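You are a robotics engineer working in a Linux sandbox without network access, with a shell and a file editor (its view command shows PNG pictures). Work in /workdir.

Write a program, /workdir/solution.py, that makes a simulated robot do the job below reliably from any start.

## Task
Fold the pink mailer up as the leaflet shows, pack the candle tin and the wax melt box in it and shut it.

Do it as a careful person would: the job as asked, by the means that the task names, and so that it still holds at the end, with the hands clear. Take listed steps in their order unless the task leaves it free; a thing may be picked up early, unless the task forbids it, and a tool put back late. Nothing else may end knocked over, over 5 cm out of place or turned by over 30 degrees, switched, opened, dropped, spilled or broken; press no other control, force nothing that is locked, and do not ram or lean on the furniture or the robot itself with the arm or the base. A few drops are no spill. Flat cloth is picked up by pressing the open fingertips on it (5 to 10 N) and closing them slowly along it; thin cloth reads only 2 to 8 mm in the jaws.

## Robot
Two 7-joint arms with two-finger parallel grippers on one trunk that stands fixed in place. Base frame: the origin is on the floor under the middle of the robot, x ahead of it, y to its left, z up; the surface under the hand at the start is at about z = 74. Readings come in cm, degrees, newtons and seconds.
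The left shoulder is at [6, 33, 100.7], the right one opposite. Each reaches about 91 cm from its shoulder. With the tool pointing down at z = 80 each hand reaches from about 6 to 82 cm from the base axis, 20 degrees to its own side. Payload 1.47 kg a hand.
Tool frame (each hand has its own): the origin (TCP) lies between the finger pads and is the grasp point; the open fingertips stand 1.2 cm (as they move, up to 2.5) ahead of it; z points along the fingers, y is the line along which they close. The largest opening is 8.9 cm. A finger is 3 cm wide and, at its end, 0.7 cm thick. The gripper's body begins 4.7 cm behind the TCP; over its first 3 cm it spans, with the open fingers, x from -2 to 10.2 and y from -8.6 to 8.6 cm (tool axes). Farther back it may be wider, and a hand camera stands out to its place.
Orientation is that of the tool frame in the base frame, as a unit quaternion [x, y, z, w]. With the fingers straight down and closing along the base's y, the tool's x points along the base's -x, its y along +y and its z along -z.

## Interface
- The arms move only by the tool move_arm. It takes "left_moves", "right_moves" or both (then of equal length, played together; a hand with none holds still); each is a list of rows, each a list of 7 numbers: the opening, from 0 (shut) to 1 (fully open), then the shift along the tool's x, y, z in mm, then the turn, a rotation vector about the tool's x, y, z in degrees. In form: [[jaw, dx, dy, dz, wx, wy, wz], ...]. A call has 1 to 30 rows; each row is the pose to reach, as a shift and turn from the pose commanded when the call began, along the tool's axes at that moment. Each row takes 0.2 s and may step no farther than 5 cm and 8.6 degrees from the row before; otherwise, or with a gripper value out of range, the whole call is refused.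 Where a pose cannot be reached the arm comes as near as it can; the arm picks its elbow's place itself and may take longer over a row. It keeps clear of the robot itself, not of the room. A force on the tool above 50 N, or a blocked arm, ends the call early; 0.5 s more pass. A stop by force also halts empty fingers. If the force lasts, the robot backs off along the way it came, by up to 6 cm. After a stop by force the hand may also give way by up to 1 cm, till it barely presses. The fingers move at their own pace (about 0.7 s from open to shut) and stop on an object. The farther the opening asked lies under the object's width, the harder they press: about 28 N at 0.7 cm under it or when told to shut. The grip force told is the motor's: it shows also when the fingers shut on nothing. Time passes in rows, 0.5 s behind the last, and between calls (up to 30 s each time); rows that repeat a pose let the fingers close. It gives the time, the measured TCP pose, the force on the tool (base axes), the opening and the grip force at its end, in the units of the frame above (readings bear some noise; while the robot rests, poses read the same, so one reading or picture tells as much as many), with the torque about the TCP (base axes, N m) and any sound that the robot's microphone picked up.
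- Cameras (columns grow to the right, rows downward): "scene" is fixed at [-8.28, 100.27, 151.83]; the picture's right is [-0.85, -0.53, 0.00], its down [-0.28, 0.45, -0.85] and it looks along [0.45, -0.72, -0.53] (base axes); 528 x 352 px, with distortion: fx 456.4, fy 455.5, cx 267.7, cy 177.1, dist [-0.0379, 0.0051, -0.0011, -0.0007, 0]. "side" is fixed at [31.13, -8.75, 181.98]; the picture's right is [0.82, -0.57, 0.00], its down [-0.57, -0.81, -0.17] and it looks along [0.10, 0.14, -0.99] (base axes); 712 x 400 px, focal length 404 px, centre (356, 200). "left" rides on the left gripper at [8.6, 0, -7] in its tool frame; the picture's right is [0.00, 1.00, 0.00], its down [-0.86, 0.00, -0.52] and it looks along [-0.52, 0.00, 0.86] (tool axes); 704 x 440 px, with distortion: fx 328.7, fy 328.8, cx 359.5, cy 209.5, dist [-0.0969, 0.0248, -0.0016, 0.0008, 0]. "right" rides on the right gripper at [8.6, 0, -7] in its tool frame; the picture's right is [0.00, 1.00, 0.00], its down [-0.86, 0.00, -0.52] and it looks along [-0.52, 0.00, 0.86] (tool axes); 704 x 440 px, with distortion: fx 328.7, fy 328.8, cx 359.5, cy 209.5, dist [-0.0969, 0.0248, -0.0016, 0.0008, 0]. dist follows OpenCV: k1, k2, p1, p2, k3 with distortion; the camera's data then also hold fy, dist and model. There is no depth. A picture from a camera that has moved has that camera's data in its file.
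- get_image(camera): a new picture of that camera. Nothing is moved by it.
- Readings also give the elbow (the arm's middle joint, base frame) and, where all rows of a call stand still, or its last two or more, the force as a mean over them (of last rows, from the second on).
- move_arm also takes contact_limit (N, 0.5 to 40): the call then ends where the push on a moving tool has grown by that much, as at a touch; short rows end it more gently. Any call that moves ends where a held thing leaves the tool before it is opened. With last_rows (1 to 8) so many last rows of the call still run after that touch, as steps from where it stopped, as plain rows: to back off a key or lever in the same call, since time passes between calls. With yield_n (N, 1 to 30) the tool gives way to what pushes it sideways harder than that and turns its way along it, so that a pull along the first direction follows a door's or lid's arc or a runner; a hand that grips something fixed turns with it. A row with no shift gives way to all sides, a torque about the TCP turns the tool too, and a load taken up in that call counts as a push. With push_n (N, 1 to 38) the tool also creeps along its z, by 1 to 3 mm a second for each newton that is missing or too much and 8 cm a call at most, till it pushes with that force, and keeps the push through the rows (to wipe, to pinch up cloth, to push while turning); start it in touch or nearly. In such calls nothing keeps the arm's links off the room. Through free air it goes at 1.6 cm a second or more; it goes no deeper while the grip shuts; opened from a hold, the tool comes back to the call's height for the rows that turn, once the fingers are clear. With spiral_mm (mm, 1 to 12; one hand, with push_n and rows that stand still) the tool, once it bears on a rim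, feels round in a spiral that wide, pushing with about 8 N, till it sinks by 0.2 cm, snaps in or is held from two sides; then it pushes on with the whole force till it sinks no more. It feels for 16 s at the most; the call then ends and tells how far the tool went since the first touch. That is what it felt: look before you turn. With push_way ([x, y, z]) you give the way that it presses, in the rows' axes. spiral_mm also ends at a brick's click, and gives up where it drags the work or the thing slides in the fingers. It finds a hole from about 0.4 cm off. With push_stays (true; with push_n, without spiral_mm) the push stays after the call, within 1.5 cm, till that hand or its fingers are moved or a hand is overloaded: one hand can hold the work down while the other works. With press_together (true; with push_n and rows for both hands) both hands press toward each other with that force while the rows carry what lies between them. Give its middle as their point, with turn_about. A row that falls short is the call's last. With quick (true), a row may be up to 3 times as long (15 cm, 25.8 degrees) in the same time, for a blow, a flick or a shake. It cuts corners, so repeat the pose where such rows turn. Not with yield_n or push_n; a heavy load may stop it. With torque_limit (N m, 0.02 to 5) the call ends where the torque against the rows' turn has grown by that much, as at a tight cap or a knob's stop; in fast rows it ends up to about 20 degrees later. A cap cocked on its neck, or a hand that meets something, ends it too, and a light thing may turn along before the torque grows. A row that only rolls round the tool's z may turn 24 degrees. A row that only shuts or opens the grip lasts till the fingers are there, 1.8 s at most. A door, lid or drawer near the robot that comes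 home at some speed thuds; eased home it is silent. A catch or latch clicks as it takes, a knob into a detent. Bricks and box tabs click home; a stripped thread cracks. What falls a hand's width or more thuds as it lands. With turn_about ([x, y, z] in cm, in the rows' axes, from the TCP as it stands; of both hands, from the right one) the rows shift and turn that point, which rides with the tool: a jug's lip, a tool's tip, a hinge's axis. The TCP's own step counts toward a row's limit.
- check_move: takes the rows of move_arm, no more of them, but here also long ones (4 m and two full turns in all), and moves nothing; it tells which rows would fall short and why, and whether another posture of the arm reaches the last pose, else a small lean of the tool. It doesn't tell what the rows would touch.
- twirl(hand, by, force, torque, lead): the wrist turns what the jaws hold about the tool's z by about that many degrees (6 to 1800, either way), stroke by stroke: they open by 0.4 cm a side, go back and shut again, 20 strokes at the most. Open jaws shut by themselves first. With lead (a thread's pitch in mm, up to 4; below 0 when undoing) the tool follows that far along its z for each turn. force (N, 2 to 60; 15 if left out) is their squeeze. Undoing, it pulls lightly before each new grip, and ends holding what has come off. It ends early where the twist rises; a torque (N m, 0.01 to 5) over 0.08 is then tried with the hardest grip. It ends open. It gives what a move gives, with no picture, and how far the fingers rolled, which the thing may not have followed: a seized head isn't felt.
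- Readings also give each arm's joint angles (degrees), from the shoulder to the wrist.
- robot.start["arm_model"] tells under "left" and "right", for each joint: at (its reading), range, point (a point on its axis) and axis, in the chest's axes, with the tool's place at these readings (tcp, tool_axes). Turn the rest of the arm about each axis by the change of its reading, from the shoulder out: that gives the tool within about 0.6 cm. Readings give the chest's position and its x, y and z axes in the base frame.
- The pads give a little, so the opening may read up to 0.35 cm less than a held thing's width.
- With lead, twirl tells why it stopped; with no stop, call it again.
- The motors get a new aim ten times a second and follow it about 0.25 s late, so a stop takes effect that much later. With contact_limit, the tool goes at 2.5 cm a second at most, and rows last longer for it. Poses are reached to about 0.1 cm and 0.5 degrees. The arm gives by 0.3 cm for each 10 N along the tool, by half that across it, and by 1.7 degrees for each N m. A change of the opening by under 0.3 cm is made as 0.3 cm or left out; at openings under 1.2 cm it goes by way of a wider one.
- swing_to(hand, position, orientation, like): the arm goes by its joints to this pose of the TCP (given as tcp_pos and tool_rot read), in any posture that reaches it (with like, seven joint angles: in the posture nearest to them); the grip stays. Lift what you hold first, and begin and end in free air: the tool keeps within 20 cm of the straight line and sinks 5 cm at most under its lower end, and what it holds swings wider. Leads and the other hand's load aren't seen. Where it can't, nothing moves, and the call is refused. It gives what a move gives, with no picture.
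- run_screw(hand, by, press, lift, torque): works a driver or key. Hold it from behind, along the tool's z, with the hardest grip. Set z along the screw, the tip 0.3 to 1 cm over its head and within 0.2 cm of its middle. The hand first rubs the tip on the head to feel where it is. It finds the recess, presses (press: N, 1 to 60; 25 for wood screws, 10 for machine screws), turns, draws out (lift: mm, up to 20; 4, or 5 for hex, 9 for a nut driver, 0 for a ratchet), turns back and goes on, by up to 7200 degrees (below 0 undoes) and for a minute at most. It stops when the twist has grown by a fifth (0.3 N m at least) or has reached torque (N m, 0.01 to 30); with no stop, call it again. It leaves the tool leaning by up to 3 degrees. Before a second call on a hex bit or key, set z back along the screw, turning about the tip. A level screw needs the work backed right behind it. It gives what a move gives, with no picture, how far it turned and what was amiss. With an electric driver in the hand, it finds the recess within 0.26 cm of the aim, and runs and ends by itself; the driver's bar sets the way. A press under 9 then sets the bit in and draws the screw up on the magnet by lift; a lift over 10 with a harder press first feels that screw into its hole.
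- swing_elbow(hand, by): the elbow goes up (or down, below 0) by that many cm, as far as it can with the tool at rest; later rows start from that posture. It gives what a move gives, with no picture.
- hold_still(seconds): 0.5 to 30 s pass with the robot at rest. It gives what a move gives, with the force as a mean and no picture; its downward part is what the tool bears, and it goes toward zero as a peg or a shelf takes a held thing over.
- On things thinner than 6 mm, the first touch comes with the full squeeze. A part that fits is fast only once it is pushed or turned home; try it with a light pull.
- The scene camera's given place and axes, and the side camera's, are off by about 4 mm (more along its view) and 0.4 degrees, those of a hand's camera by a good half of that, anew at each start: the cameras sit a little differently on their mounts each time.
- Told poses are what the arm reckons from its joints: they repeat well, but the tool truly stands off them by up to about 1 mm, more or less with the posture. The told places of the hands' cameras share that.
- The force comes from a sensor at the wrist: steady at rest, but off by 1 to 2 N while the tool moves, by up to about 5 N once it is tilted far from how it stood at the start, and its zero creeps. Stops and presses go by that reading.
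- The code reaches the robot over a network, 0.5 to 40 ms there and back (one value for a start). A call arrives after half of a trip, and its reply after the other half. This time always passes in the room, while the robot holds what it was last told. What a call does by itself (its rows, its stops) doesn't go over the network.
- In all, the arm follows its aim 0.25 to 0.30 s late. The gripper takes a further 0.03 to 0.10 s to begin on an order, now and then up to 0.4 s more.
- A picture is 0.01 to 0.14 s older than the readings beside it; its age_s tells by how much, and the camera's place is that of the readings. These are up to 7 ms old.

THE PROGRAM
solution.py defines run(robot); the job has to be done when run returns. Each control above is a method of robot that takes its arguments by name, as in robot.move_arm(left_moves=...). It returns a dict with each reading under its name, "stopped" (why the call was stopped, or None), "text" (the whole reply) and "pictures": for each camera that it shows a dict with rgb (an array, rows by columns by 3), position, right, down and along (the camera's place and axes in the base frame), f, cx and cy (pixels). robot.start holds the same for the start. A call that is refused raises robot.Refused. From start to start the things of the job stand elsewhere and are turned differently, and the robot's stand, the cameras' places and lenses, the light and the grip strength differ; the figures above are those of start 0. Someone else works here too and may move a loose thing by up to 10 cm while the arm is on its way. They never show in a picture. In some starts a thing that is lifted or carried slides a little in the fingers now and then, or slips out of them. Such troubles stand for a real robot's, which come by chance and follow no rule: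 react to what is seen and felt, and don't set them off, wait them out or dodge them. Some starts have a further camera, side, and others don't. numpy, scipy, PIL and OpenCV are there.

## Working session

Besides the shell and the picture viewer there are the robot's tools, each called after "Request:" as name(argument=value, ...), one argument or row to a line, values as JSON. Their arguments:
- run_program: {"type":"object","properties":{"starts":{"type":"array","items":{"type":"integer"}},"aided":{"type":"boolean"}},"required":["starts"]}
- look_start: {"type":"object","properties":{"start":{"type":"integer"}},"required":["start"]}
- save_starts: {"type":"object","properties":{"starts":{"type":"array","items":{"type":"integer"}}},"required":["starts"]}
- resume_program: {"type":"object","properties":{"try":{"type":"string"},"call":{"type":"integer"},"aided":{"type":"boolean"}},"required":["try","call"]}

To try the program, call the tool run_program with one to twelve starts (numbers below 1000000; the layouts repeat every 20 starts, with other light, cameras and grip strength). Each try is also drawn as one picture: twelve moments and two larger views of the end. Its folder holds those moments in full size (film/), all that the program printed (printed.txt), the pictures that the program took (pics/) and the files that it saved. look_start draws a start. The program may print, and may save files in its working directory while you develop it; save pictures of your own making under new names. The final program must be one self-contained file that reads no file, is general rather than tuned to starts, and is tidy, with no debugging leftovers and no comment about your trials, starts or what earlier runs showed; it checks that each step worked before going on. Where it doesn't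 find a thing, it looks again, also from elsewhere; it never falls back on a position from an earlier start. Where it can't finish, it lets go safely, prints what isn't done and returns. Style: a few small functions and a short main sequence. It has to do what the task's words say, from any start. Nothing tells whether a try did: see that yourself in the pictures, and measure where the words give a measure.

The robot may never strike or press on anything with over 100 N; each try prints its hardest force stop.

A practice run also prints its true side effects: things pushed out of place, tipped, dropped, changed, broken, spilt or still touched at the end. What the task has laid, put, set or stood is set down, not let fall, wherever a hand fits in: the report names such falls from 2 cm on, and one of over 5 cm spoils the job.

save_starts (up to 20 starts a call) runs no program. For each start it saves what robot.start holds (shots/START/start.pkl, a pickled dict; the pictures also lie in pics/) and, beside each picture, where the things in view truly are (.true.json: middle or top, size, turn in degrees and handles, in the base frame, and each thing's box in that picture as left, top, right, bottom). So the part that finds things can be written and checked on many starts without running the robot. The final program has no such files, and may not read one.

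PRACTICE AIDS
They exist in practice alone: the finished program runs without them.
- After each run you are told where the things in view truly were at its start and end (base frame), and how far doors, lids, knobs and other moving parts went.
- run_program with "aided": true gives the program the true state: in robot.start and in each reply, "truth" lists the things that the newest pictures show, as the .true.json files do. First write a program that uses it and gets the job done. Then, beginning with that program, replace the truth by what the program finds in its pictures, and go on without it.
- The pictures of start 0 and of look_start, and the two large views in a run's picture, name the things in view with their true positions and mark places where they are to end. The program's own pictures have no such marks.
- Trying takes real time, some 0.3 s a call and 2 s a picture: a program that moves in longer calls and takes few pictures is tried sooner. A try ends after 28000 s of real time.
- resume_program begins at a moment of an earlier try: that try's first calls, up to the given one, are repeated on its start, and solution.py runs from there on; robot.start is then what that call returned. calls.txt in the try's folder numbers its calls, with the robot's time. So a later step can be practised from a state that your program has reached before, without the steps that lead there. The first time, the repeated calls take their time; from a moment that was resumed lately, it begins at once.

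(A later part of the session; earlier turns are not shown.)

```bash
cd /workdir && cat src/c_skills.py
```

```text
# ---------------------------------------------------------------- moving and holding the mailer

def hold(arms, hand, point, R, force=15):
    """Pins the card to the table with the shut fingers."""
    spot = tip_on(point, -Z, R, 0)
    arms.go(hand, spot.by(9 * Z), spot.by(0.7 * Z))
    arms.press(hand, force)


def brace(arms, hand, M):
    """Steadies the box with two fingertips on a side wall's top."""
    s = SIDE[hand]
    spot = tip_at(M(-2.2, 8.85 * s, 7.5), M.R @ tool(270 * s, 0, 20 * s), 3.55, x=-1.55)
    arms.go(hand, spot.by(5 * Z + 4 * s * M.v), spot.by(0.7 * Z), spot.by(0.7 * Z))
    arms.press(hand, 14)


def clamp(arms, hand, M):
    """Steadies the box by gripping a finished side wall."""
    spot = tip_at(M(0.5, 9 * SIDE[hand], 3.5), M.R @ tool(0, -15), 3.5)
    arms.go(hand, spot.by(9 * Z), spot, spot.jaws(0.5), spot.jaws(0.5))


def drag(arms, M, goal):
    """Slides the flat blank toward goal under two fingers, which overshoot because they slip."""
    far = max(np.linalg.norm(goal(6, v) - M(6, v)) for v in (-12, 12))
    gain, u = min(1.3 + 0.3 / far, 14 / far), np.clip(50 - (M.x + goal.x) / 2, 0, 9)
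    way = [Frame(*(np.array([M.x, M.y, M.yaw]) * (1 - t) + t * np.array([goal.x, goal.y, goal.yaw])))
           for t in np.linspace(0, gain, int(gain * far) + 3)]
    spots = {h: [tip_at(F(u, 11.5 * s), tool(270 * s), 0) for F in way] for h, s in SIDE.items()}
    arms.move({h: [spots[h][0].by(4 * Z), spots[h][0].by(0.7 * Z)] for h in SIDE})
    arms.move({h: [arms.pose[h]] * 3 for h in SIDE}, push_n=7)
    arms.move({h: [q.by((arms.pose[h].p - q.p) * Z) for q in spots[h][1:] + spots[h][-1:]] for h in SIDE}, push_n=7)


def on_front_wall(M, hand, wall):
    return tip_at(M(-5.65, 3.2 * SIDE[hand], 0.15) + 4.3 * M.R @ ray(wall), M.R @ tool(270, wall - 90), 0)


def seize_front(arms, hand, M, wall):
    """Grips the raised front wall, coming from the front to keep clear of the lid."""
    grip = on_front_wall(M, hand, wall)
    above = grip.by(4.5 * M.R @ ray(wall)).jaws(3.8)
    arms.go(hand, above.by(3 * Z - 3 * M.u), above, grip.jaws(3.8), grip, grip)
    if arms.opening(hand) < 0.12:
        raise Trouble('the fingers missed the front wall')


def release_front(arms, hand):
    loose = arms.pose[hand].jaws(3)
    above = loose.by(-4.5 * loose.R @ Z)
    arms.go(hand, loose, loose, above, above.by(3 * Z - 3 * X))


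def tow(arms, M, wall, goal):
    """Slides the mailer to goal by its front wall."""
    seize_front(arms, 'right', M, wall)
    arms.go('right', on_front_wall(goal, 'right', wall), step=1.2)
    release_front(arms, 'right')


# ---------------------------------------------------------------- folding

def raise_front(arms, M, angle):
    """A slanted pad catches the front wall's edge, which has to overhang or stand up, and sweeps it over."""
    F = M.sub(-5.65, -3.2, 0)
    R = F.R @ tool(270, -22)

    def pose(a, deeper=0.0):
        reach, face = np.interp(a, [35, 60], [1.3, 1.6]), 0.15 * Z - 0.15 * ray(a + 90)
        back = reach if a < 68 else 0
        point = face + (6.85 - reach + back) * ray(a) + deeper * ray(max(a, 68) + 90)
        return tip_at(F(*point), R, 4.44, -1, back=back)

    ready = pose(angle, -0.35 - angle / 30)
    sweep = [a for a in (*range(0, 50, 5), *range(50, 140, 10), 136, 140, 140) if a >= angle]
    arms.go('right', ready.by(-10 * R @ Z))     # the jaws narrow first, to fit between table and robot
    arms.go('right', ready.by(-2 * R @ Z), ready, *[pose(a, 0.2) for a in sweep])
    arms.wait(7)
    arms.go('right', *[pose(a) for a in range(130, 60, -10)])


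def prise(arms, hand, F, length, yaw, angle=0.0, top=45, dwell=0):
    """One fingertip pins a flap at its crease, the other pad grips its free edge, and the hand rocks back.

    F lies on the crease with u pointing away from the flap."""
    pivot, tilt = np.array([0.9 if angle else 0.6, 0, 0.3]), 0.0 if angle else -1.8

    def span(lean):
        along, edge = rot(Y, lean) @ X, pivot + rot(Y, lean) @ [-0.6, 0, length * sin(angle)] - 0.15 * Z
        return along @ edge + np.sqrt((along @ edge) ** 2 - edge @ edge + length ** 2)

    def pose(lean, shift, slack):
        pin = F(*(pivot + rot(Y, lean) @ [-0.6, 0, 0])) + shift
        at = tip_at(pin, F.R @ tool(yaw, lean + tilt), span(lean) + max(slack, -0.2), -1 if yaw == 90 else 1)
        return at.jaws(span(0 if lean < 25 or top < 30 else top) + slack)

    arms.go(hand, pose(0, 8 * Z, 0.4), *[pose(0, 0.6 * Z, 0.4)] * 2)
    free, unloaded = arms.force(hand), arms.moment(hand)
    if not arms.feel(hand, -1.6 * Z):
        raise Trouble('no table under the fingers')
    level, light = (arms.pose[hand].p - pose(0, 0 * Z, 0.4).p) * Z, arms.force(hand) - free
    probe = level - 0.45 * Z
    arms.go(hand, *[pose(0, probe, 0.4)] * 3)

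    # The probing press tells how deep 20 N lie and whether both fingertips bear.
    f, m = arms.force(hand) - free, arms.moment(hand) - unloaded
    stiffness, load = np.clip((f[2] - light[2]) / 0.39, 12, 40), max(f[2], 5)
    down = probe - (20 - f[2]) / stiffness * Z + f * [1, 1, 0] / load * 0.67
    if not angle:
        lever = (m @ F.v + 0.02 * f @ F.u) / load / 0.035
        more = np.clip(0.6 * (lever + 0.4), -0.5, 1.0)
        tilt, down = tilt + more, down - 0.06 * more * Z
    arms.go(hand, pose(0, probe, 0.4), *[pose(0, probe, -0.1)] * 2, pose(0.3, (down + probe) / 2, -0.1),
            *[pose(0.6, down, -0.55)] * 2)

    leans = [*np.arange(1.5, 24, 1.5), *np.linspace(24, top, 8 if top > 30 else 2), *[top] * 7]
    lost = arms.go(hand, *[pose(a, down + F.u * min(0.7, a / 10, 0.2 + a / 50), -0.55) for a in leans], holding=True)
    if dwell and not lost:
        arms.wait(dwell)
    if lost or arms.grip(hand) < 3:
        raise Trouble('the edge slipped off the pad')
    rest = max(2, top - 0.42 * (top + angle) - 4)
    arms.go(hand, *[pose(a, down + 0.4 * F.u, -0.55) for a in np.linspace(top, rest, 5)[1:]],
            pose(rest, (down + level) / 2, 0.3), *[pose(rest, level + h * Z, 1.4) for h in (0.3, 0.5, 6)])


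def raise_back(arms, M, wall, tuck):
    """Takes the raised tuck flap, at angle tuck to the table, and pulls lid and back wall over with it."""
    def hinge(a):
        return M(5.65, 0, 0.15) + 17.9 * M.R @ ray(180 - a)

    upright, depth = max(75, tuck), min(3.2, 17.9 * sin(wall) + 6.24 * sin(tuck) + 0.1)
    R = M.R @ tool(90, 90 - upright)

    def seize(a, slack=0.0):
        edge = hinge(wall) + M.R @ (6.24 * ray(180 - a) + 0.15 * ray(270 - a))
        gap = (depth * sin(upright - a) + 0.3) / cos(upright - a) if a < upright else 0
        return tip_at(edge + slack * M.u, R, gap + 2 * slack, -1, back=depth)

    def pull(a, bend=None):
        bend = bend or np.interp(a, [0, 75, 140], [75, 100, 103])
        return seize(upright).about(hinge(wall), -M.v, bend - upright).by(hinge(a) - hinge(wall)).jaws(0)

    arms.go('left', seize(tuck, 1.5).by(6 * Z), seize(tuck, 1.5), seize(tuck, 0.4),
            *[seize(a, -0.2) for a in np.linspace(tuck, upright, 7)], *[pull(wall, upright)] * 2)
    if arms.opening('left') < 0.12:
        raise Trouble('the fingers missed the tuck flap')
    if arms.go('left', *[pull(a) for a in np.linspace(wall, 143, 30)[1:]], pull(143), holding=True):
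        raise Trouble('the tuck flap slipped')
    arms.wait(7)
    arms.go('left', *[pull(a, 103) for a in np.linspace(135, 83, 9)], *[pull(83, 90)] * 2)
    arms.go('left', *[pull(83, 90).jaws(3.5)] * 2, pull(83, 90).jaws(3.5).by(6 * Z))


def bend_ear(arms, hand, M, end, wall, top):
    """The shut fingers sweep an ear of the front (end -1) or back (end 1) wall inward."""
    s = SIDE[hand]
    up, inward = (M.R @ (ray(a) * [-end, 1, 1]) for a in (wall, wall + 90))
    hinge, out = M(5.65 * end, 9 * s, 0.15) + 3.6 * up, s * M.v

    def pose(a, clear=0.0):
        push = cos(a) * inward - sin(a) * out
        R = M.R @ rot(Z, s * end * np.interp(a, [60, 160], [0, 20])) @ tool(90 * s, 0, 58 * s)
        at = tip_on(hinge + 3.8 * (cos(a) * out + sin(a) * inward) - (0.15 + clear) * push, push, R, 0, x=1.55)
        return at.by(max(0, TABLE + 3.3 - at.p[2]) / up[2] * up)        # the fingertips stay off the table

    ready = pose(0, 0.9)
    arms.go(hand, ready.by(8 * out + 6 * Z), ready.by(3 * out + 1.5 * Z), ready,
            *[pose(a) for a in np.linspace(0, top, 13)], pose(top))
    arms.wait(5)
    arms.go(hand, *[pose(a) for a in np.linspace(top, 70, 6)], pose(70, 0.5).by(7 * out + 4 * Z))


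def pull_upright(arms, hand, M, front, back):
    """Two fingertips on the ears' top edges draw the leaning front and back walls upright."""
    s = SIDE[hand]

    def pose(t):
        (u0, h0), (u1, h1) = [(5.65 + 5.7 * cos(a) - 4.1 * sin(a), 0.15 + 5.7 * sin(a) + 4.1 * cos(a))
                              for a in (front + t * (92 - front), back + t * (92 - back))]
        R = M.R @ tool(270 * s, -np.degrees(np.arctan2(h1 - h0, u0 + u1)), 6 * s)
        return tip_at(M((u1 - u0) / 2, 9.4 * s, (h0 + h1) / 2), R, min(OPEN, u0 + u1 - 1))

    arms.go(hand, arms.pose[hand].by(11 * Z), pose(0).by(5 * Z), *[pose(0).by(0.7 * Z)] * 2)
    touch, shift = arms.bear(hand, 14)
    down = (touch.p + shift - pose(0).p) * Z
    arms.go(hand, *[pose(min(t, 1)).by(down) for t in np.arange(0, 1.5, 0.2)])


class SideWall:
    """Rolls a side wall up and over. Its shape is given by the outer wall's angle and the inner wall's bend."""

    def __init__(self, arms, hand, M):
        self.arms, self.hand, self.s, self.clicks = arms, hand, SIDE[hand], arms.clicks
        self.F = M.sub(0.5, 9.33 * self.s, -90 * self.s)

    def pose(self, outer, bend, lean, over, gap=0.0, deeper=0.0):
        """The leading finger against the inner wall, reaching `over` past its edge."""
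        top = max(min(12, bend / 4), bend - 130)
        edge = 0.15 * Z + 6.9 * ray(outer) + 0.68 * ray(outer + top) + 6.74 * ray(outer + bend)
        slope = max(outer + bend, 90 + lean)
        point = edge - 0.15 * ray(outer + bend + 90) - over * ray(slope) + deeper * ray(slope + 90)
        R = self.F.R @ tool(90 * self.s, lean, -self.s * np.interp(bend, [110, 150], [0, 22]))
        return tip_on(self.F(*point), self.F.R @ ray(slope + 90), R, gap, -self.s)

    def astride(self, bend):
        """As pose, with the trailing finger backing the upright outer wall."""
        lean, clear, gap = np.interp(bend, [75, 135], [-35, 0]), np.interp(bend, [65, 90], [0.8, 0]), 4.4
        for _ in range(6):
            p, R, _ = self.pose(90, bend, lean, 2.5, gap)
            u = max(self.F.local(p + R @ [x, self.s * gap / 2, tip_length(gap)])[0] for x in (-1.55, 1.55))
            gap = float(np.clip(gap + (u + 0.15 + clear) / cos(lean), 0, OPEN))
        return self.pose(90, bend, lean, 2.5, gap)

    def lift(self, outer, bend):
        """Gets behind the inner wall's raised edge and pushes the whole wall up."""
        def pose(a, deeper):
            return self.pose(a, np.interp(a, [outer, 70], [bend, 60]), np.interp(a, [0, 30], [-25, -35]),
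                             np.interp(a, [0, 25], [1.0, 2.5]), np.interp(a, [30, 70], [0, 6.4]), deeper)

        sweep = [pose(a, np.interp(a - outer, [6, 24], [0.7, 0.15]))
                 for a in (*range(3, 24, 3), *np.linspace(24, 90, 10), 90) if a > outer]
        self.arms.go(self.hand, *[pose(outer, -1.2).by(h * Z) for h in (9, 2, 0.7)],
                     pose(outer, -0.2).by(0.15 * Z), pose(outer, 0.4), *sweep)
        self.arms.go(self.hand, *[self.astride(b) for b in (*range(68, 111, 7), 110)])

    def catch(self, outer):
        """Stands a rolled wall up again that has sprung half open."""
        way = [self.astride(110).about(self.F(0, 0, 0.15), self.F.v, a - 90) for a in np.linspace(outer - 10, 90, 12)]
        self.arms.go(self.hand, way[0].by(-8 * way[0].R @ Z), *way)

    def roll(self):
        p, R, gap = self.astride(150)
        high = self.F.local(p + R @ Z * tip_length(gap))[2]
        pinch = [tip_at(self.F(max(w, 1) / 2 - 0.15, 0, h), R, w) for w, h in np.linspace((gap, high), (0.75, 2.7), 7)]
        self.arms.go(self.hand, *[self.astride(b) for b in np.linspace(110, 150, 7)[1:]], *pinch, pinch[-1])
        if self.arms.opening(self.hand) < 0.85:
            raise Trouble('the wall is not in the jaws')

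    def lock(self):
        """Presses with the palm until both tabs click, then seats the wall with the jaws open."""
        arms, hand = self.arms, self.hand
        for k in range(48):
            if arms.clicks >= self.clicks + 2:
                break
            if k % 14 == 7:     # tight pads rub, so a wall that sticks is gripped anew, loosely
                eased = arms.pose[hand].by(arms.force(hand) * Z / 40)
                arms.go(hand, *[eased.jaws(gap) for gap in (1.3, 1.3, 0.85, 0.85)], holding=True)
            missing = arms.force(hand) - 44 * Z
            lower = arms.pose[hand].by(0.3 * missing / max(11, np.linalg.norm(missing)))
            arms.go(hand, lower, lower, step=0.15, holding=True)
        eased = arms.measured(hand, arms.pose[hand].gap).by(0.2 * Z)
        arms.go(hand, eased, eased, *[eased.jaws(2.7)] * 2)
        arms.press(hand, 30)


def along_lid(M, angle):
    """Direction up a lid that has been shut by angle."""
    return M.R @ ray(90 - angle)


def lid_hinge(M):
    return M(5.65, 0, 0.15) + 6.9 * along_lid(M, -2)


def bend_tuck(arms, hand, M, lid, tuck):
    """Grips the tuck flap from the side and twists it forward about its crease."""
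    s, crease = SIDE[hand], lid_hinge(M) + 10.96 * along_lid(M, lid)
    R = M.R @ rot(Y, -lid - tuck) @ tool(270 * s, 0, 60 * s)
    grip = tip_at(crease + 3.2 * along_lid(M, lid + tuck) + 5 * s * M.v, R, 0)
    arms.go(hand, grip.by(-9 * R @ Z).jaws(4.4), *[grip.jaws(4.4)] * 2, grip, grip)
    if arms.opening(hand) < 0.12:
        raise Trouble('the fingers missed the tuck flap')
    twist = [grip.about(crease, -M.v, min(a, 100) - tuck) for a in np.arange(tuck, 125, 7.7)]
    if arms.go(hand, *twist, holding=True):
        raise Trouble('the tuck flap slipped')
    arms.wait(2)
    back = [grip.about(crease, -M.v, a - tuck) for a in np.linspace(100, 55, 7)]
    loose = back[-1].jaws(2.7)
    arms.go(hand, *back, loose, loose, loose.by(-9 * loose.R @ Z))


def bend_wing(arms, hand, M, lid):
    """One finger sweeps a wing forward and in while the other backs the lid."""
    s = SIDE[hand]
    out, ahead, R = s * M.v, along_lid(M, lid + 90), M.R @ tool(270 * s, 0, 55 * s)
    hinge = lid_hinge(M) + 7 * along_lid(M, lid) + 8.2 * out

    def pose(a, clear=0.0):
        push, gap = cos(a) * ahead - sin(a) * out, 4.4 * sin(max(a, 90)) + np.interp(a, [90, 125], [1.4, 0.3])
        return tip_on(hinge + 4.4 * (cos(a) * out + sin(a) * ahead) - (0.15 + clear) * push, push, R, gap, -s, -1.55)

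    arms.go(hand, pose(0, 1).by(7 * out + 5 * Z), pose(0, 1), *[pose(a) for a in range(0, 161, 10)], pose(160))
    arms.wait(6)
    arms.go(hand, *[pose(a) for a in range(160, 99, -15)], pose(90, 0.5), pose(90, 0.5).by(8 * out + 3 * Z))


def shut_lid(arms, hand, M, start, tuck):
    """One finger leads the tuck flap down behind the front wall, then the other presses the lid home."""
    s = SIDE[hand]
    way = np.array([(0, tuck, 3.5, 0), (12, tuck + 6, 3.5, 0), (25, 68, 3.5, 0), (35, 78, 3.5, 0), (42, 90, 3.5, 5),
                    (48, 103, 3.4, 12), (53, 110, 3.2, 18), (61, 111, 3.0, 25), (67, 109, 2.9, 28)])
    way[:, :2] = np.maximum(way[:, :2], [start, tuck])

    def lead(t):
        lid, flap, reach, lean = [np.interp(t, range(len(way)), column) for column in way.T]
        crease, over = lid_hinge(M) + 10.96 * along_lid(M, lid), along_lid(M, lid - 90)
        point = crease + reach * along_lid(M, lid + flap) + 0.15 * along_lid(M, lid + flap - 90)
        gap = 5.0 if t <= 4 else ((point - crease) @ over - 0.15) / (along_lid(M, 90 + lean) @ over)
        return tip_at(point, M.R @ tool(270 * s, -lean), gap, -s)

    def press(lid):
        point = lid_hinge(M) + 7.3 * along_lid(M, lid) + 0.15 * along_lid(M, lid - 90)
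        return tip_on(point, along_lid(M, lid + 90), M.R @ tool(270 * s, np.interp(lid, [67, 80], [-28, 0])), 6.66, s)

    if start < 68:
        arms.go(hand, lead(0).by(7 * Z + 16 * s * M.v), lead(0).by(7 * Z), lead(0).by(Z))
        arms.go(hand, *[lead(t) for t in np.arange(0, 8.3, 0.25)])
    else:
        arms.go(hand, press(68).by(5 * Z))
    arms.go(hand, *[press(a) for a in (*np.linspace(68, 89, 12), 89, 92, 92, 92)])
    arms.wait(8)
    arms.go(hand, press(88), press(84), step=1.5)


# ---------------------------------------------------------------- the goods

class Good(NamedTuple):
    """A thing to pack. It is gripped across its width, offset toward the robot, with the hand pitched back."""
    name: str
    find: Callable
    radius: float
    symmetry: float
    headings: tuple     # the hand's yaws to try, from the arm's direction
    offset: float
    pitch: float

    def grip(self, F, width, floor=0.0):
        point = F(-self.offset, 0, floor + 0.45 + 1.55 * sin(self.pitch))
        return tip_at(point, F.R @ tool(0, -self.pitch), width)

    def turned(self, F, yaw):
        """The same sighting, turned by the thing's symmetry to the nearest to yaw."""
        return Sighting(F.x, F.y, F.yaw + self.symmetry * round((yaw - F.yaw) / self.symmetry), F.width)


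TIN = Good('candle tin', find_tin, 2.7, 1, (-90, -50, -125), 0.0, 18)
WAX = Good('wax melt box', find_wax, 4.3, 180, (-116,), 1.0, 5)


def take(arms, good, F):
    around = good.grip(F, F.width).jaws(F.width + 2.2)
    arms.go('right', *[around.by(3.2 * Z)] * 2)
    if arms.go('right', around, step=0.5, contact_limit=8):
        raise Trouble('the fingers met something')
    arms.go('right', *[around.jaws(F.width - 0.8)] * 3)
    if abs(arms.opening('right') - F.width) > 0.45:
        raise Trouble(f'the {good.name} is not in the jaws')


def carry(arms, good, F, frames, height):
    """Lifts the thing from F, carries it through the frames and sets it down at the last one."""
    way = [good.grip(place, F.width, height) for place in (F, Frame(F.x, F.y, max(F.yaw, -120)), *frames)]
    way += [good.grip(frames[-1], F.width, 2.0)] * 2
    lost = arms.go('right', *[pose.jaws(F.width - 0.8) for pose in way], step=3, holding=True)
    if lost or arms.opening('right') < F.width - 0.45:
        raise Trouble(f'the {good.name} slipped out')
    arms.feel('right', -3 * Z)
    loose = arms.pose['right'].jaws(F.width + 0.6)
    arms.go('right', loose, loose, loose.by(11 * Z))


def shove(arms, M, u, v, s):
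    """The shut fingers push the tin from (u, v) toward the box's side s."""
    def pose(tin, h):
        return tip_at(M(u, tin - 4.5 * s, h), M.R @ tool(0, -18, 15 * s), 0)

    arms.go('right', *[pose(v - 0.6 * s, 11)] * 3, pose(v - 0.6 * s, 1.4), pose(v, 1.4))
    arms.go('right', *[pose(5.4 * s, 1.4)] * 2, pose(4.6 * s, 1.5), pose(4.6 * s, 12), step=1.0)
```

```bash
cd /workdir && cat src/d_main.py
```

```text
# ---------------------------------------------------------------- looking and checking

PLATFORM = 16.5     # x up to which the robot's own platform reaches
WORK_Y = 12.0       # the mailer is folded here, where both hands reach all of it


def azimuth(hand, point):
    return np.degrees(np.arctan2(point[1] - 33 * SIDE[hand], point[0] - 6))


class Job:
    """What is known of the table, the mailer and the goods."""

    def __init__(self, robot):
        self.arms = Arms(robot)
        self.state = search([View(p) for p in robot.start['pictures'].values()], dict.fromkeys(PANELS, 0.0))
        self.loose = set()      # the creases whose angles are measured
        self.errors, self.goods, self.edge, self.station, self.misses = {}, {}, None, None, 0

    @property
    def M(self):
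        return Frame(*(self.state[k] for k in PLACE))

    def view(self, hand):
        return View(self.arms.picture(hand), self.errors[hand])

    def lookout(self, hand, yaw):
        """The hand's place above its side of the mailer. At yaw 90 its camera is inward, at 270 outward."""
        s, M = SIDE[hand], self.M
        F = Frame(np.clip(M.x, 37, 47), np.clip(M.y, 5, 16), np.clip(M.yaw, -10, 10))
        return Pose(F(-2, 20 * s, 26), F.R @ tool(yaw * s, 0, 12 * s), OPEN)

    def face(self, **yaws):
        """Turns hands at their lookouts, elbow up."""
        for hand, yaw in yaws.items():
            goal, now = self.lookout(hand, yaw), self.arms.pose[hand]
            if rows_between(now, goal, 3) > 1 or abs(self.arms.joints(hand)[2]) > 25:
                aside = SIDE[hand] * azimuth(hand, goal.p)
                self.arms.swing(hand, goal, [-aside, 5, 0, 120, 0, 60, yaw - aside - 180])

    def withdraw(self):
        """Lifts the hands off the work and brings them to their lookouts."""
        paths = {}
        for hand, now in self.arms.pose.items():
            yaw = SIDE[hand] * np.degrees(np.arctan2(-now.R[0, 1], now.R[1, 1]))
            paths[hand] = [now.by(max(0, TABLE + 21 - now.p[2]) * Z),
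                           self.lookout(hand, np.clip((yaw + 30) % 360 - 30, 30, 290))]
        self.arms.move(paths)

    def let_go(self):
        """Sets down what the right hand carries and opens the jaws that grip something."""
        arms = self.arms
        if arms.grip('right') > 10 and arms.opening('right') > 1.6:
            arms.feel('right', (TABLE + 2 - arms.pose['right'].p[2]) * Z)
        arms.move({h: [arms.pose[h].by(0.5 * Z).jaws(min(OPEN, arms.opening(h) + 1.5 * (arms.grip(h) > 3)))] * 3
                   for h in SIDE})

    def look(self, expected=None):
        """Measures the mailer, with a closer look at what is expected to have changed."""
        self.withdraw()
        self.face(left=270, right=270)
        expected = expected or {}
        self.loose |= set(expected) - set(PLACE)
        self.state = measure([self.view(h) for h in SIDE], self.state, expected, self.loose)

    def until(self, done, step, look, tries=3):
        """Repeats a step until a look shows that it has worked."""
        for _ in range(tries):
            if done():
                return
            try:
                step()
            except Trouble as trouble:
                print(f'Setback: {trouble}')
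                self.let_go()
            look()
        if not done():
            raise Trouble('a step failed again and again')

    def bend(self, least, step, expected, tries=3):
        """Repeats a step, with the mailer at its station, until its creases have the least angle."""
        def at_station():
            self.bring(self.station, 2.2)
            step(self.M)

        self.until(lambda: all(self.state[crease] >= least for crease in expected), at_station,
                   partial(self.look, expected), tries)

    def bring(self, goal, slack):
        """Tows the mailer to goal unless it is about there."""
        def step():
            self.face(right=90)
            tow(self.arms, self.M, self.state['front wall'], goal)

        self.until(lambda: np.linalg.norm(self.M(0, 0) - goal(0, 0)) < slack and abs(self.M.yaw - goal.yaw) < 3 * slack,
                   step, partial(self.look, {'x': goal.x, 'y': goal.y, 'yaw': goal.yaw}))

    def peer(self, good):
        """Looks for a thing inside the box; gives its place in the box's frame or None."""
        self.face(right=30)
        for v in (0, 3, -3):
            self.arms.go('right', Pose(self.M(-3, v, 22), self.M.R @ tool(0), OPEN))
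            found = good.find(self.view('right'), 0.3)
            if found and (np.abs(self.M.local(found(0, 0))) < [5, 8, 1]).all():
                return tuple(self.M.local(found(0, 0))[:2])
        return None

    def seek(self, good):
        """Looks for a thing on the table from one side after the other."""
        self.withdraw()
        for hand in ('right', 'left'):
            for yaw in (30, 150, 270, 90, 210):
                self.face(**{hand: yaw})
                self.goods[good] = good.find(self.view(hand), 0)
                if self.goods[good]:
                    return
        raise Trouble(f'the {good.name} is nowhere to be seen')

    def hover(self, good, heading):
        """Comes down over the thing, looking on the way. Gives its frame if it stays in sight."""
        F = good.turned(self.goods[good], azimuth('right', self.goods[good](0, 0)) + heading)
        self.withdraw()
        self.face(right=max(0, -F.yaw))
        for ahead, height in ((-1, 17), (1.5, 7.5)):
            self.arms.go('right', Pose(F(ahead, 0, height), F.R @ tool(0), OPEN))
            seen = self.goods[good] = good.find(self.view('right'), 0)
            if not seen or np.linalg.norm(seen(0, 0) - F(0, 0)) > 3:
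                return None
            F = good.turned(seen, F.yaw)
        return F

    def pick(self, good):
        """Grips the thing where it is now, after a miss from another side. Gives its frame."""
        for _ in range(4):
            if not self.goods.get(good):
                self.seek(good)
            F = self.hover(good, good.headings[self.misses % len(good.headings)])
            self.misses += 1
            if F:
                take(self.arms, good, F)
                self.misses = 0
                return F
        raise Trouble(f'the {good.name} is not where it was seen')


# ---------------------------------------------------------------- the steps

def survey(job):
    """Finds the mailer, the table's edge and the goods, and with them how the hand cameras sit."""
    for yaws in ((30, 150, 270), (210, 90, 30), (30, 150, 270)):
        job.errors, views = {hand: np.zeros(6) for hand in SIDE}, []
        for yaw in yaws:
            job.face(left=yaw, right=yaw)
            views += [job.view(hand) for hand in ('right', 'left')]
        job.state = refine(views, search(views, job.state), [], list(job.errors.values()))
        if match(views, job.state) > 0.9:
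            break
    else:
        raise Trouble('no flat mailer is to be seen')
    job.edge = table_edge(views)
    for good in (TIN, WAX):
        job.goods[good] = next(filter(None, (good.find(view, 0) for view in views)), None)
        if not job.goods[good]:
            job.seek(good)


def box_station(job):
    return Frame(max(41.3, job.edge + 6.5), WORK_Y, 0)


def make_room(job):
    """Moves goods that lie where the hands will fold to a bare spot beside the lid."""
    M = box_station(job)

    def clearance(point):
        u, v, _ = M.local(point)
        return min(max(u - 11.5, -33 - v), max(u - 31, -20 - v))

    def park(good):
        def room(spot):
            free = np.linalg.norm(taken - spot, axis=1).min()
            return min(clearance(spot) - good.radius, free - 6.5, 1) - 0.01 * np.linalg.norm(spot - M(12, -20))

        job.withdraw()
        job.face(right=30)
        job.arms.go('right', Pose(M(9, -29, 26), tool(0), OPEN))
        taken = clutter(job.view('right'))
        spot = max((M(u, v) for u in np.arange(9, 67 - M.x) for v in range(-40, -22)), key=room)
        carry(job.arms, good, job.pick(good), [Frame(*spot[:2], -20)], 3.4)

    def look_for(good):
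        job.goods[good] = good.find(job.view('right'), 0)
        if not job.goods[good]:
            job.seek(good)

    for good in (TIN, WAX):
        job.until(lambda: clearance(job.goods[good](0, 0)) > good.radius - 1, partial(park, good),
                  partial(look_for, good), tries=6)
    job.look()


def fold_front_wall(job):
    """The flat card offers no grip, so the front wall is first slid out over the table's edge."""
    least, most = 0.9, min(2.6, job.edge - PLATFORM - 1.9)
    goal = Frame(job.edge + 12.5 - (least + most) / 2, WORK_Y, 0)

    def overhangs():
        M = job.M
        return job.state['front wall'] > 13 or (
            least < job.edge - M(-12.5, -3.2)[0] < most and abs(M.y - goal.y) < 3 and abs(M.yaw) < 4)

    def step():
        job.until(overhangs, lambda: drag(job.arms, job.M, goal), job.look, tries=10)
        job.face(right=90)
        hold(job.arms, 'left', job.M(2.5, 5.5, 0.3), job.M.R @ tool(270, 30), 18)
        raise_front(job.arms, job.M, job.state['front wall'] * (job.state['front wall'] > 13))

    job.until(lambda: job.state['front wall'] > 68, step, partial(job.look, {'front wall': 80}), tries=4)
    x = np.clip(41.3, job.edge + 2, job.edge + 14.5)
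    job.station = Frame(x, np.interp(x, [41.3, 42], [WORK_Y, WORK_Y + 5]), np.interp(x, [34.5, 39.5], [-15, 0]))
    job.bring(job.station, 1.0)


def loosen_inner_walls(job):
    """Lifts the inner walls' edges off the table while there is still room to rock the hand."""
    for side, s in SIDE.items():
        def step(M):
            job.face(left=180)
            if side == 'right':
                job.arms.go('right', job.lookout('right', 270).by(-20 * Y))
            prise(job.arms, 'left', M.sub(0, 16.91 * s, -90 * s), 6.74, 180 + 90 * s)

        job.bend(10, step, {f'{side} inner wall': 17}, tries=5)


def fold_back_wall(job):
    def loosen_tuck(M):
        angle = job.state['tuck flap'] * (job.state['tuck flap'] > 3)
        job.face(left=90)
        prise(job.arms, 'left', M.sub(23.51, 0, 180), 6.24, 270, angle, 45 if angle else 26, 2)

    def step():
        if job.state['back wall'] < 10:
            job.bend(27, loosen_tuck, {'tuck flap': 20}, tries=8)
        job.face(left=90, right=180)
        hold(job.arms, 'right', job.M(2.5, -14.5, 0.3), job.M.R @ tool(180, 0, -30))
        raise_back(job.arms, job.M, job.state['back wall'], job.state['back wall'] + job.state['tuck flap'] - 2)

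    job.until(lambda: job.state['back wall'] > 62, step, partial(job.look, {'back wall': 77, 'lid': 0, 'tuck flap': 2}))
    job.station = box_station(job)


def fold_ears(job):
    """The left ears go farther in: their side wall comes last, when the end walls stand upright."""
    for hand, top, rest in (('left', 160, 88), ('right', 140, 77)):
        def step(M):
            s = SIDE[hand]
            job.face(left=90 if hand == 'left' else 270, right=90 if hand == 'right' else 270)
            hold(job.arms, OTHER[hand], M(0, -4.5 * s, 0.3), M.R @ tool(90 * s, 0, -12 * s))
            for end, name in ((1, 'back'), (-1, 'front')):
                if job.state[f'{hand} {name} ear'] < 60:
                    bend_ear(job.arms, hand, M, end, job.state[name + ' wall'], top)

        job.bend(60, step, {f'{hand} front ear': rest, f'{hand} back ear': rest})


def fold_side_walls(job):
    """While the first wall is rolled over its ears, the other hand pulls the end walls upright."""
    def step(hand, M):
        arms, state, wall = job.arms, job.state, SideWall(job.arms, hand, M)
        job.face(**{hand: 30, OTHER[hand]: 270 if hand == 'right' else 30})
        if hand == 'right':
            hold(arms, 'left', M(0, 5.5, 0.3), M.R @ tool(270, 0, 12))
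        else:
            clamp(arms, 'right', M)
        outer = state[hand + ' outer wall']
        if outer > 38:
            wall.catch(outer)
        else:
            wall.lift(outer * (outer > 6), max(17, state[hand + ' inner wall']))
        if hand == 'right':
            pull_upright(arms, 'left', M, state['front wall'], state['back wall'])
        else:
            arms.lower_elbow('left', 6)     # with the elbow up, this arm would press in a singular posture and jerk
        wall.roll()
        hidden = {f'{hand} {part}' for part in ('wall top', 'inner wall', 'front ear', 'back ear')}
        state.update(dict.fromkeys([*hidden, 'front wall', 'back wall'], 90))
        job.loose -= hidden
        wall.lock()
        if hand == 'left':
            arms.go('right', *[arms.pose['right'].jaws(2.7)] * 2)

    for hand in ('right', 'left'):
        job.bend(80, partial(step, hand), {hand + ' outer wall': 90})
    job.state.update({'front wall': 90, 'back wall': 89, 'left outer wall': 90, 'right outer wall': 90})
    job.loose = {'lid', 'tuck flap'}


def pack(job):
    """The fingers only fit in the middle of the box, so the tin goes there first and is pushed aside."""
    inside = {}

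    def put(good, u, v):
        F, M = job.pick(good), job.M
        aside = M.sub(-1.7, min(-22, M.local(F(0, 0))[1]), 0)
        carry(job.arms, good, F, [aside, M.sub(min(u, 0.8), v, 0), M.sub(u, v, 0)], 9.5)

    def stow_tin():
        if inside.get(TIN):
            shove(job.arms, job.M, *inside[TIN], 1 if inside[TIN][1] > -0.7 else -1)
        else:
            put(TIN, 2.3, 0.3)

    def check(good):
        job.look()
        inside[good], job.goods[good] = job.peer(good), None

    job.until(lambda: inside.get(TIN) and abs(inside[TIN][1]) > 4.6, stow_tin, partial(check, TIN), tries=7)
    job.until(lambda: inside.get(WAX), partial(put, WAX, -0.5, -0.6 * np.sign(inside[TIN][1])),
              partial(check, WAX), tries=6)
    job.look()


def fold_lid_flaps(job):
    def tuck(M):
        brace(job.arms, 'left', M)
        bend_tuck(job.arms, 'right', M, job.state['lid'], job.state['tuck flap'])

    def wing(hand, M):
        job.face(right=270 if hand == 'right' else 90)
        seize_front(job.arms, OTHER[hand], M, 90)
        bend_wing(job.arms, hand, M, job.state['lid'])
        release_front(job.arms, OTHER[hand])

    job.bend(42, tuck, {'tuck flap': 56})
    for hand in ('right', 'left'):
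        job.bend(85, partial(wing, hand), {hand + ' lid wing': 94})


def shut(job):
    def step():
        brace(job.arms, 'right', job.M)
        shut_lid(job.arms, 'left', job.M, job.state['lid'], job.state['tuck flap'])

    job.bring(job.station, 2.2)
    job.loose = set()
    job.until(lambda: job.state['lid'] > 84, step, partial(job.look, {'lid': 90, 'tuck flap': 90}))


STEPS = {'finding the things': survey, 'making room': make_room, 'the front wall': fold_front_wall,
         'loosening the inner walls': loosen_inner_walls, 'the back wall': fold_back_wall, 'the ears': fold_ears,
         'the side walls': fold_side_walls, 'packing': pack, 'the wings and the tuck flap': fold_lid_flaps,
         'shutting the lid': shut}


def run(robot):
    job, todo = Job(robot), dict(STEPS)
    try:
        for name, step in STEPS.items():
            step(job)
            del todo[name]
        print('The mailer is folded, packed and shut.')
    except Trouble as trouble:
        print(f'Stopping: {trouble}. Not done: {", ".join(todo)}.')
        with suppress(Trouble):
            job.let_go()
            job.withdraw()
```

```bash
cd /workdir && cat src/b_eyes.py && cat dev/mk.py && cat dev/nt.sh && cat dev/x9.py
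```

```text
# ---------------------------------------------------------------- the mailer's shape

def blank():
    """Each panel's parent, a point on its crease, the crease's axis and its outline when flat."""
    def strip(u0, u1, v0, v1):
        return [(u0, v0), (u1, v0), (u1, v1), (u0, v1)]

    tuck = [(23.51, 7.75), (27.8, 7.75), (28.8, 7.5), (29.5, 6.8), (29.75, 5.8)]
    ear = [(5.95, 9), (12.3, 9), (12.1, 11.8), (10.7, 14.2), (5.95, 14.2)]
    wing = [(12.8, 8.2), (22.8, 8.2), (20.8, 14.2), (17.45, 14.2), (14.7, 11.9), (13.75, 10.75), (13.1, 9.5)]
    inner = [(-5.4, 16.91), (5.4, 16.91), (5.05, 23.65), (-5.05, 23.65)]
    panels = {'base': (None, (0, 0), Y, strip(-5.65, 5.65, -9.33, 9.33)),
              'front wall': ('base', (-5.65, 0), Y, strip(-12.5, -5.65, -9, 9)),
              'back wall': ('base', (5.65, 0), -Y, strip(5.65, 12.55, -9, 9)),
              'lid': ('back wall', (12.55, 0), -Y, strip(12.55, 23.51, -8.2, 8.2)),
              'tuck flap': ('lid', (23.51, 0), -Y, tuck + [(u, -v) for u, v in tuck[::-1]])}
    for side, s in SIDE.items():
        for name, parent, crease, outline in (
                ('front ear', 'front wall', 9, [(-u, v) for u, v in ear]),
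                ('back ear', 'back wall', 9, ear),
                ('outer wall', 'base', 9.33, strip(-5.8, 5.8, 9.33, 16.23)),
                ('wall top', side + ' outer wall', 16.23, strip(-5.45, 5.45, 16.23, 16.91)),
                ('inner wall', side + ' wall top', 16.91, inner),
                ('lid wing', 'lid', 8.2, wing)):
            panels[f'{side} {name}'] = parent, (0, s * crease), s * X, [(u, s * v) for u, v in outline]
    return {name: (parent, np.array([*crease, 0.15]), axis, dotted(outline))
            for name, (parent, crease, axis, outline) in panels.items()}


def dotted(outline):
    corners = np.array([(u, v, 0.15) for u, v in outline])
    return np.vstack([np.linspace(a, b, int(np.linalg.norm(b - a)) + 1, endpoint=False)
                      for a, b in zip(corners, np.roll(corners, -1, 0))])


PANELS = blank()
PLACE = ['x', 'y', 'yaw']


def shape(state):
    """The panels' outlines and normals, for a state that holds the mailer's place and its creases' angles."""
    placed = {None: (rot(Z, state['yaw']), np.array([state['x'], state['y'], TABLE]))}
    panels = []
    for name, (parent, crease, axis, outline) in PANELS.items():
        R, t = placed[parent]
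        if state.get(name):
            fold = rot(axis, state[name])
            R, t = R @ fold, t + R @ (crease - fold @ crease)
        placed[name] = R, t
        panels.append((outline @ R.T + t, R[:, 2]))
    return panels


# ---------------------------------------------------------------- pictures

class View:
    """A picture, its camera and its colours. error is the camera's shift and turn on its mount."""

    def __init__(self, picture, error=np.zeros(6)):
        self.camera, self.error = picture, error
        self.colours = np.log(cv2.GaussianBlur(picture['rgb'].astype(np.float32), (0, 0), 0.8) + 4)
        red, green, blue = cv2.split(self.colours)
        self.red, self.gold, self.purple = red, green - 2 * blue, green - blue < -0.22
        reddish = (red > np.log(42)) & ((red - green > 0.22) | (red > np.log(252)))
        self.pink = reddish & (red + blue - 2 * green > 0.11) & (green - blue > -0.15)
        self.dark = (red < np.log(np.where(self.purple, 42, 66))) & ~self.pink      # mostly the fingers
        self.weight = np.where(self.pink, 1, np.where(self.dark, -0.1, -0.7)).astype(np.float32)
        self.depth = signed_distance(self.pink)

    def place(self):
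        axes = np.array([self.camera[k] for k in ('right', 'down', 'along')], float).T
        return self.camera['position'] + axes @ self.error[:3], axes @ rot(self.error[3:], 1)

    def pixels(self, points):
        c, (eye, axes) = self.camera, self.place()
        seen = (points - eye) @ axes
        x, y = np.moveaxis(seen[..., :2] / np.maximum(seen[..., 2:], 0.5), -1, 0)
        k1, k2, p1, p2 = c.get('dist', [0] * 5)[:4]
        r2 = np.minimum(x * x + y * y, 3)
        gain = 1 + k1 * r2 + k2 * r2 * r2
        x, y = x * gain + 2 * p1 * x * y + p2 * (r2 + 2 * x * x), y * gain + p1 * (r2 + 2 * y * y) + 2 * p2 * x * y
        return np.clip(np.stack([c['cx'] + c['f'] * x, c['cy'] + c.get('fy', c['f']) * y], -1), -2000, 2000)

    def sample(self, image, points, outside=np.nan):
        """The image's values where these points show."""
        return map_coordinates(image.astype(np.float32), np.moveaxis(self.pixels(points), -1, 0)[::-1],
                               order=1, cval=outside)

    def faces(self, panels):
        """Outlines of the panels' faces that look toward the camera."""
        eye = self.place()[0]
        return np.vstack([edge + 0.15 * normal * np.sign((eye - edge[0]) @ normal) for edge, normal in panels])

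    def silhouette(self, panels):
        mask = np.zeros(self.pink.shape, np.uint8)
        corners = np.round(16 * self.pixels(self.faces(panels))).astype(np.int32)
        for outline in np.split(corners, np.cumsum([len(edge) for edge, _ in panels])[:-1]):
            cv2.fillPoly(mask, [outline], 1, shift=4)
        return mask


def signed_distance(mask):
    """Pixels from the mask's border, negative inside."""
    inside, outside = (cv2.distanceTransform(m.astype(np.uint8), cv2.DIST_L2, 5) for m in (mask, ~mask))
    return np.where(mask, 0.5 - inside, outside - 0.5)


def climb(score, state, steps, halvings=4):
    """Pattern search for the state with the best score. Gives that score and the state."""
    best = score(state)
    for scale in 0.5 ** np.arange(halvings):
        before = None
        while before != best:
            before = best
            for key, step in steps.items():
                for sign in (1, -1):
                    trial = {**state, key: state.get(key, 0) + sign * scale * step}
                    value = score(trial)
                    if value > best + 3:
                        best, state = value, trial
    return best, state


def overlap(views):
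    """Scores a state by the pink pixels that the mailer would cover in it, less the others."""
    def score(state):
        panels = shape(state)
        return sum(cv2.sumElems(view.weight * view.silhouette(panels))[0] for view in views)
    return score


def match(views, state):
    """The share of the mailer's silhouette that is pink."""
    masks = [(view, (view.silhouette(shape(state)) > 0) & ~view.dark) for view in views]
    return sum(view.pink[mask].sum() for view, mask in masks) / max(sum(mask.sum() for _, mask in masks), 3000)


def search(views, state):
    """Looks for the mailer all over the table."""
    score = overlap(views)
    seeds = [{**state, 'x': x, 'y': y, 'yaw': yaw}
             for x in range(28, 62, 8) for y in range(-6, 34, 8) for yaw in (-45, -15, 15, 45)]
    fits = [climb(score, seed, {'x': 4, 'y': 4, 'yaw': 10}) for seed in sorted(seeds, key=score)[-4:]]
    return max(fits, key=lambda fit: fit[0])[1]


def refine(views, state, creases, cameras=()):
    """Fits the silhouette's border to the pink border. Each error in cameras is fitted too, in place."""
    keys = PLACE + list(creases)
    first = np.concatenate([[state.get(k, 0) for k in keys], *cameras])
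    spread = np.array([5, 5, 10] + [1.5] * len(creases) + [0.25] * 6 * len(cameras))

    def unpack(values):
        for error, part in zip(cameras, values[len(keys):].reshape(-1, 6)):
            error[:] = part
        return {**state, **dict(zip(keys, values))}

    def misfit(values, chosen):
        panels = shape(unpack(values))
        gaps = [view.sample(view.depth, view.faces(panels)[seen], 30) for view, seen in zip(views, chosen)]
        return np.concatenate([*gaps, (values - first) / spread])

    values = first
    for scale in (4, 1.5, 0.7):
        chosen = [border(view, shape(unpack(values))) for view in views]
        values = least_squares(misfit, values, lambda at, *args: slopes(misfit, at, spread / 100, *args),
                               (first - 4 * spread, first + 4 * spread), loss='cauchy', f_scale=scale,
                               max_nfev=12, args=(chosen,)).x
    return unpack(values)


def measure(views, before, expected, loose):
    """The mailer's state after a step that should have brought the expected changes."""
    score, steps = overlap(views), {'x': 2, 'y': 2, 'yaw': 4}

    def settle(state):
        for crease in sorted(set(expected) & loose):
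            state = max(({**state, crease: a} for a in (expected[crease], *range(0, 130, 4))),
                        key=lambda trial: score(trial) - 2 * abs(trial[crease] - expected[crease]))
        return refine(views, climb(score, state, {**steps, **dict.fromkeys(sorted(loose), 4)})[1], sorted(loose))

    guesses = [{**before, **expected}] + [before] * bool(expected)
    state = settle(max((climb(score, guess, steps) for guess in guesses), key=lambda fit: fit[0])[1])
    if match(views, state) < 0.93:
        state = max([state] + [settle(search(views, guess)) for guess in guesses], key=score)
    return state


def slopes(function, at, steps, *args):
    base = function(at, *args)
    return np.array([(function(at + shift, *args) - base) / shift.sum() for shift in np.diag(steps)]).T


def border(view, panels):
    """Which outline points lie on the silhouette's border, clear of the fingers."""
    points = view.faces(panels)
    solid = cv2.morphologyEx(view.silhouette(panels), cv2.MORPH_CLOSE, np.ones((5, 5), np.uint8))
    inside = view.sample(signed_distance(solid > 0), points)
    hidden = view.sample(cv2.blur(view.dark.astype(np.float32), (9, 9)), points)
    return (inside > -1.6) & (hidden < 0.3)


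def table_edge(views):
    """x of the table's front edge: the strongest step from dark to light."""
    xs = np.arange(15, 50, 0.05)
    grid = np.stack(np.meshgrid(xs, np.arange(-12, 36, 1.0), [TABLE], indexing='ij'), -1)[:, :, 0]
    steps = np.hstack([view.sample(np.exp(view.red), grid + 0.15 * X) - view.sample(np.exp(view.red), grid - 0.15 * X)
                       for view in views])
    seen = np.isfinite(steps)
    return xs[np.argmax(np.where(seen, steps, 0).sum(1) / np.maximum(seen.sum(1), 20))]


def table_grid(height, step):
    return np.stack(np.meshgrid(np.arange(16, 86, step), np.arange(-48, 46, step), [TABLE + height]), -1)[:, :, 0]


def clutter(view):
    """The table's points that the picture does not show to be bare: smooth and of the prevailing colour."""
    grid = table_grid(0, 1).reshape(-1, 3)
    contrast = cv2.morphologyEx(view.colours, cv2.MORPH_GRADIENT, np.ones((9, 9), np.uint8)).max(-1)
    odd = np.abs(view.colours - np.median(view.colours[~view.dark], axis=0)).max(-1)
    return grid[view.sample((contrast > 0.25) | (odd > 0.7) | view.pink, grid, 1) > 0.5]


class Sighting(Frame):
    """Where a thing lies, with u along it, and its width."""

    def __init__(self, x, y, yaw, width):
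        super().__init__(x, y, yaw)
        self.width = width


def find_tin(view, floor):
    """The tin shows as a pale disc in a golden ring."""
    ring = np.array([(cos(a), sin(a), 0) for a in range(0, 360, 20)])
    gold = np.where(view.purple | view.dark, np.nan, view.gold)

    def rim(centres, inner, outer):
        steps = [view.sample(gold, centres[..., None, :] + r * ring) for r in (inner, outer)]
        return np.nan_to_num(steps[1] - steps[0])

    def sharpness(at):
        return 3000 * np.minimum(rim(np.array([at['x'], at['y'], TABLE + floor + 2.6]), 2.3, 2.65), 0.5).mean()

    grid = table_grid(floor + 2.6, 0.35)
    near = np.linalg.norm(grid - view.place()[0], axis=-1) < 58
    grid = grid[near & (view.sample(view.red - view.pink, grid, 0) > np.log(70))]
    steps = np.sort(rim(grid, 1.75, 2.7), 1)
    scores = steps[:, 2] * (steps[:, 11] < 1.3)
    if scores.max(initial=0) < 0.21:
        return None
    x, y, _ = grid[scores.argmax()]
    return Sighting(**climb(sharpness, {'x': x, 'y': y}, {'x': 0.2, 'y': 0.2}, 3)[1], yaw=0, width=5.4)


def find_wax(view, floor):
    """The wax melt box shows as a purple cuboid that lies flat or, less likely, on its long edge."""
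    def score(at):
        box, half, flat = Sighting(**at), at['width'] / 2, at['width'] > 3
        corners = np.array([box(u, v, floor + h) for u in (-3.6, 3.6) for v in (-half, half)
                            for h in (0, 2 if flat else 4.6)])
        outline = cv2.convexHull(np.round(16 * view.pixels(corners)).astype(np.int32))
        covered = cv2.fillConvexPoly(np.zeros(weight.shape, np.uint8), outline, 1, shift=4) > 0
        return weight[covered].sum() * (1 if flat else 0.93)

    grid, weight = table_grid(floor + 1.5, 0.4), np.where(view.purple, 1, np.where(view.dark, 0, -0.7))
    share = cv2.blur(view.sample(view.purple, grid, 0), (11, 11))
    if share.max() < 0.4:
        return None
    x, y, _ = grid.reshape(-1, 3)[share.argmax()]
    fits = [climb(score, {'x': x, 'y': y, 'yaw': yaw, 'width': width}, {'x': 0.8, 'y': 0.8, 'yaw': 16}, 5)
            for yaw in (0, 60, 120) for width in (4.6, 2.0)]
    return Sighting(**max(fits, key=lambda fit: fit[0])[1])
"""mk.py [final | LAST [HELP [FIRST run]]]"""
import sys
src = ''.join(open(f'/workdir/src/{n}.py').read() for n in ('a_arms', 'b_eyes', 'c_skills', 'd_main'))
a = sys.argv[1:]
if a[0] != 'final':
    first = int(a[2]) if len(a) > 2 else 0
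    saved = open(f'/workdir/runs/{a[3]}/job{first - 1}.pkl', 'rb').read() if first else None
    src += open('/workdir/dev/spy.py').read() + f'FIRST, LAST, HELP, SAVED = {first}, {a[0]}, {a[1] if len(a) > 1 else 1}, {saved!r}\n'
open('/workdir/solution.py', 'w').write(src)
cut -c1-200 /workdir/runs/$1/notes.txt | sed 's/the force on the tool passed its limit at/F>/; s/(the readings are from after the stop);.*//' | grep -v "^\[[0-9]*\] \(can\|wax\)"
def run(robot):
    arms = Arms(robot); out = open('o.txt', 'w', buffering=1)
    for h in SIDE: arms.pose[h] = arms.pose[h].jaws(0)
    arms.pressing = set(SIDE)
    M, goal = Frame(53.4, 21.5, 4.5), Frame(39.95 + 12.5 - 1.75, 12, 0)
    far = max(np.linalg.norm(goal(6, v) - M(6, v)) for v in (-12, 12))
    gain, u = min(1.3 + 0.3 / far, 14 / far), np.clip(50 - (M.x + goal.x) / 2, 0, 9)
    way = [Frame(*(np.array([M.x, M.y, M.yaw]) * (1 - t) + t * np.array([goal.x, goal.y, goal.yaw])))
           for t in np.linspace(0, gain, int(gain * far) + 3)]
    spots = {h: [tip_at(F(u, 11.5 * s), tool(270 * s), 0) for F in way] for h, s in SIDE.items()}
    for k in range(1, len(way), 3):
        try:
            arms.move({h: [q.by((arms.pose[h].p - q.p) * Z) for q in spots[h][k:k + 3]] for h in SIDE}, push_n=7)
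        except Trouble as t: print(t, file=out)
        T = {t['name']: t for t in robot.get_image(camera='scene').get('truth', [])}
        print(k, *[f"{np.array(arms.last[h + '_tcp_pos'])} {arms.force(h)}" for h in SIDE], T.get('pink mailer', {}).get('centre'), file=out)
    robot.get_image(camera='left')
```

```bash
cd /workdir && ls runs | tail -30 && ls runs/* | tail -20
```

```text
070_start75
070_start77
071_start100
071_start101
071_start102
071_start103
071_start104
071_start105
072_start100
072_start101
073_start101
074_start100
074_start101
074_start103
074_start75
075_start106
075_start107
075_start108
075_start109
075_start110
075_start111
075_start112
075_start113
075_start114
075_start115
076_start110
077_start110
078_start110
078_start115
079_start115
job2.pkl
job3.pkl
job4.pkl
job5.pkl
job6.pkl
log.txt
looks.pkl
notes.txt
pics
printed.txt
solution.py

runs/079_start115:
calls.txt
film
film.png
o.txt
pics
printed.txt
solution.py
```

```bash
cd /workdir && python3 dev/mk.py final && python3 -m py_compile solution.py && wc -l solution.py && tail -20 solution.py && cp solution.py dev/solution_080.py && cp -r src src_080
```

```text
1262 solution.py


STEPS = {'finding the things': survey, 'making room': make_room, 'the front wall': fold_front_wall,
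         'loosening the inner walls': loosen_inner_walls, 'the back wall': fold_back_wall, 'the ears': fold_ears,
         'the side walls': fold_side_walls, 'packing': pack, 'the wings and the tuck flap': fold_lid_flaps,
         'shutting the lid': shut}


def run(robot):
    job, todo = Job(robot), dict(STEPS)
    try:
        for name, step in STEPS.items():
            step(job)
            del todo[name]
        print('The mailer is folded, packed and shut.')
    except Trouble as trouble:
        print(f'Stopping: {trouble}. Not done: {", ".join(todo)}.')
        with suppress(Trouble):
            job.let_go()
            job.withdraw()
```

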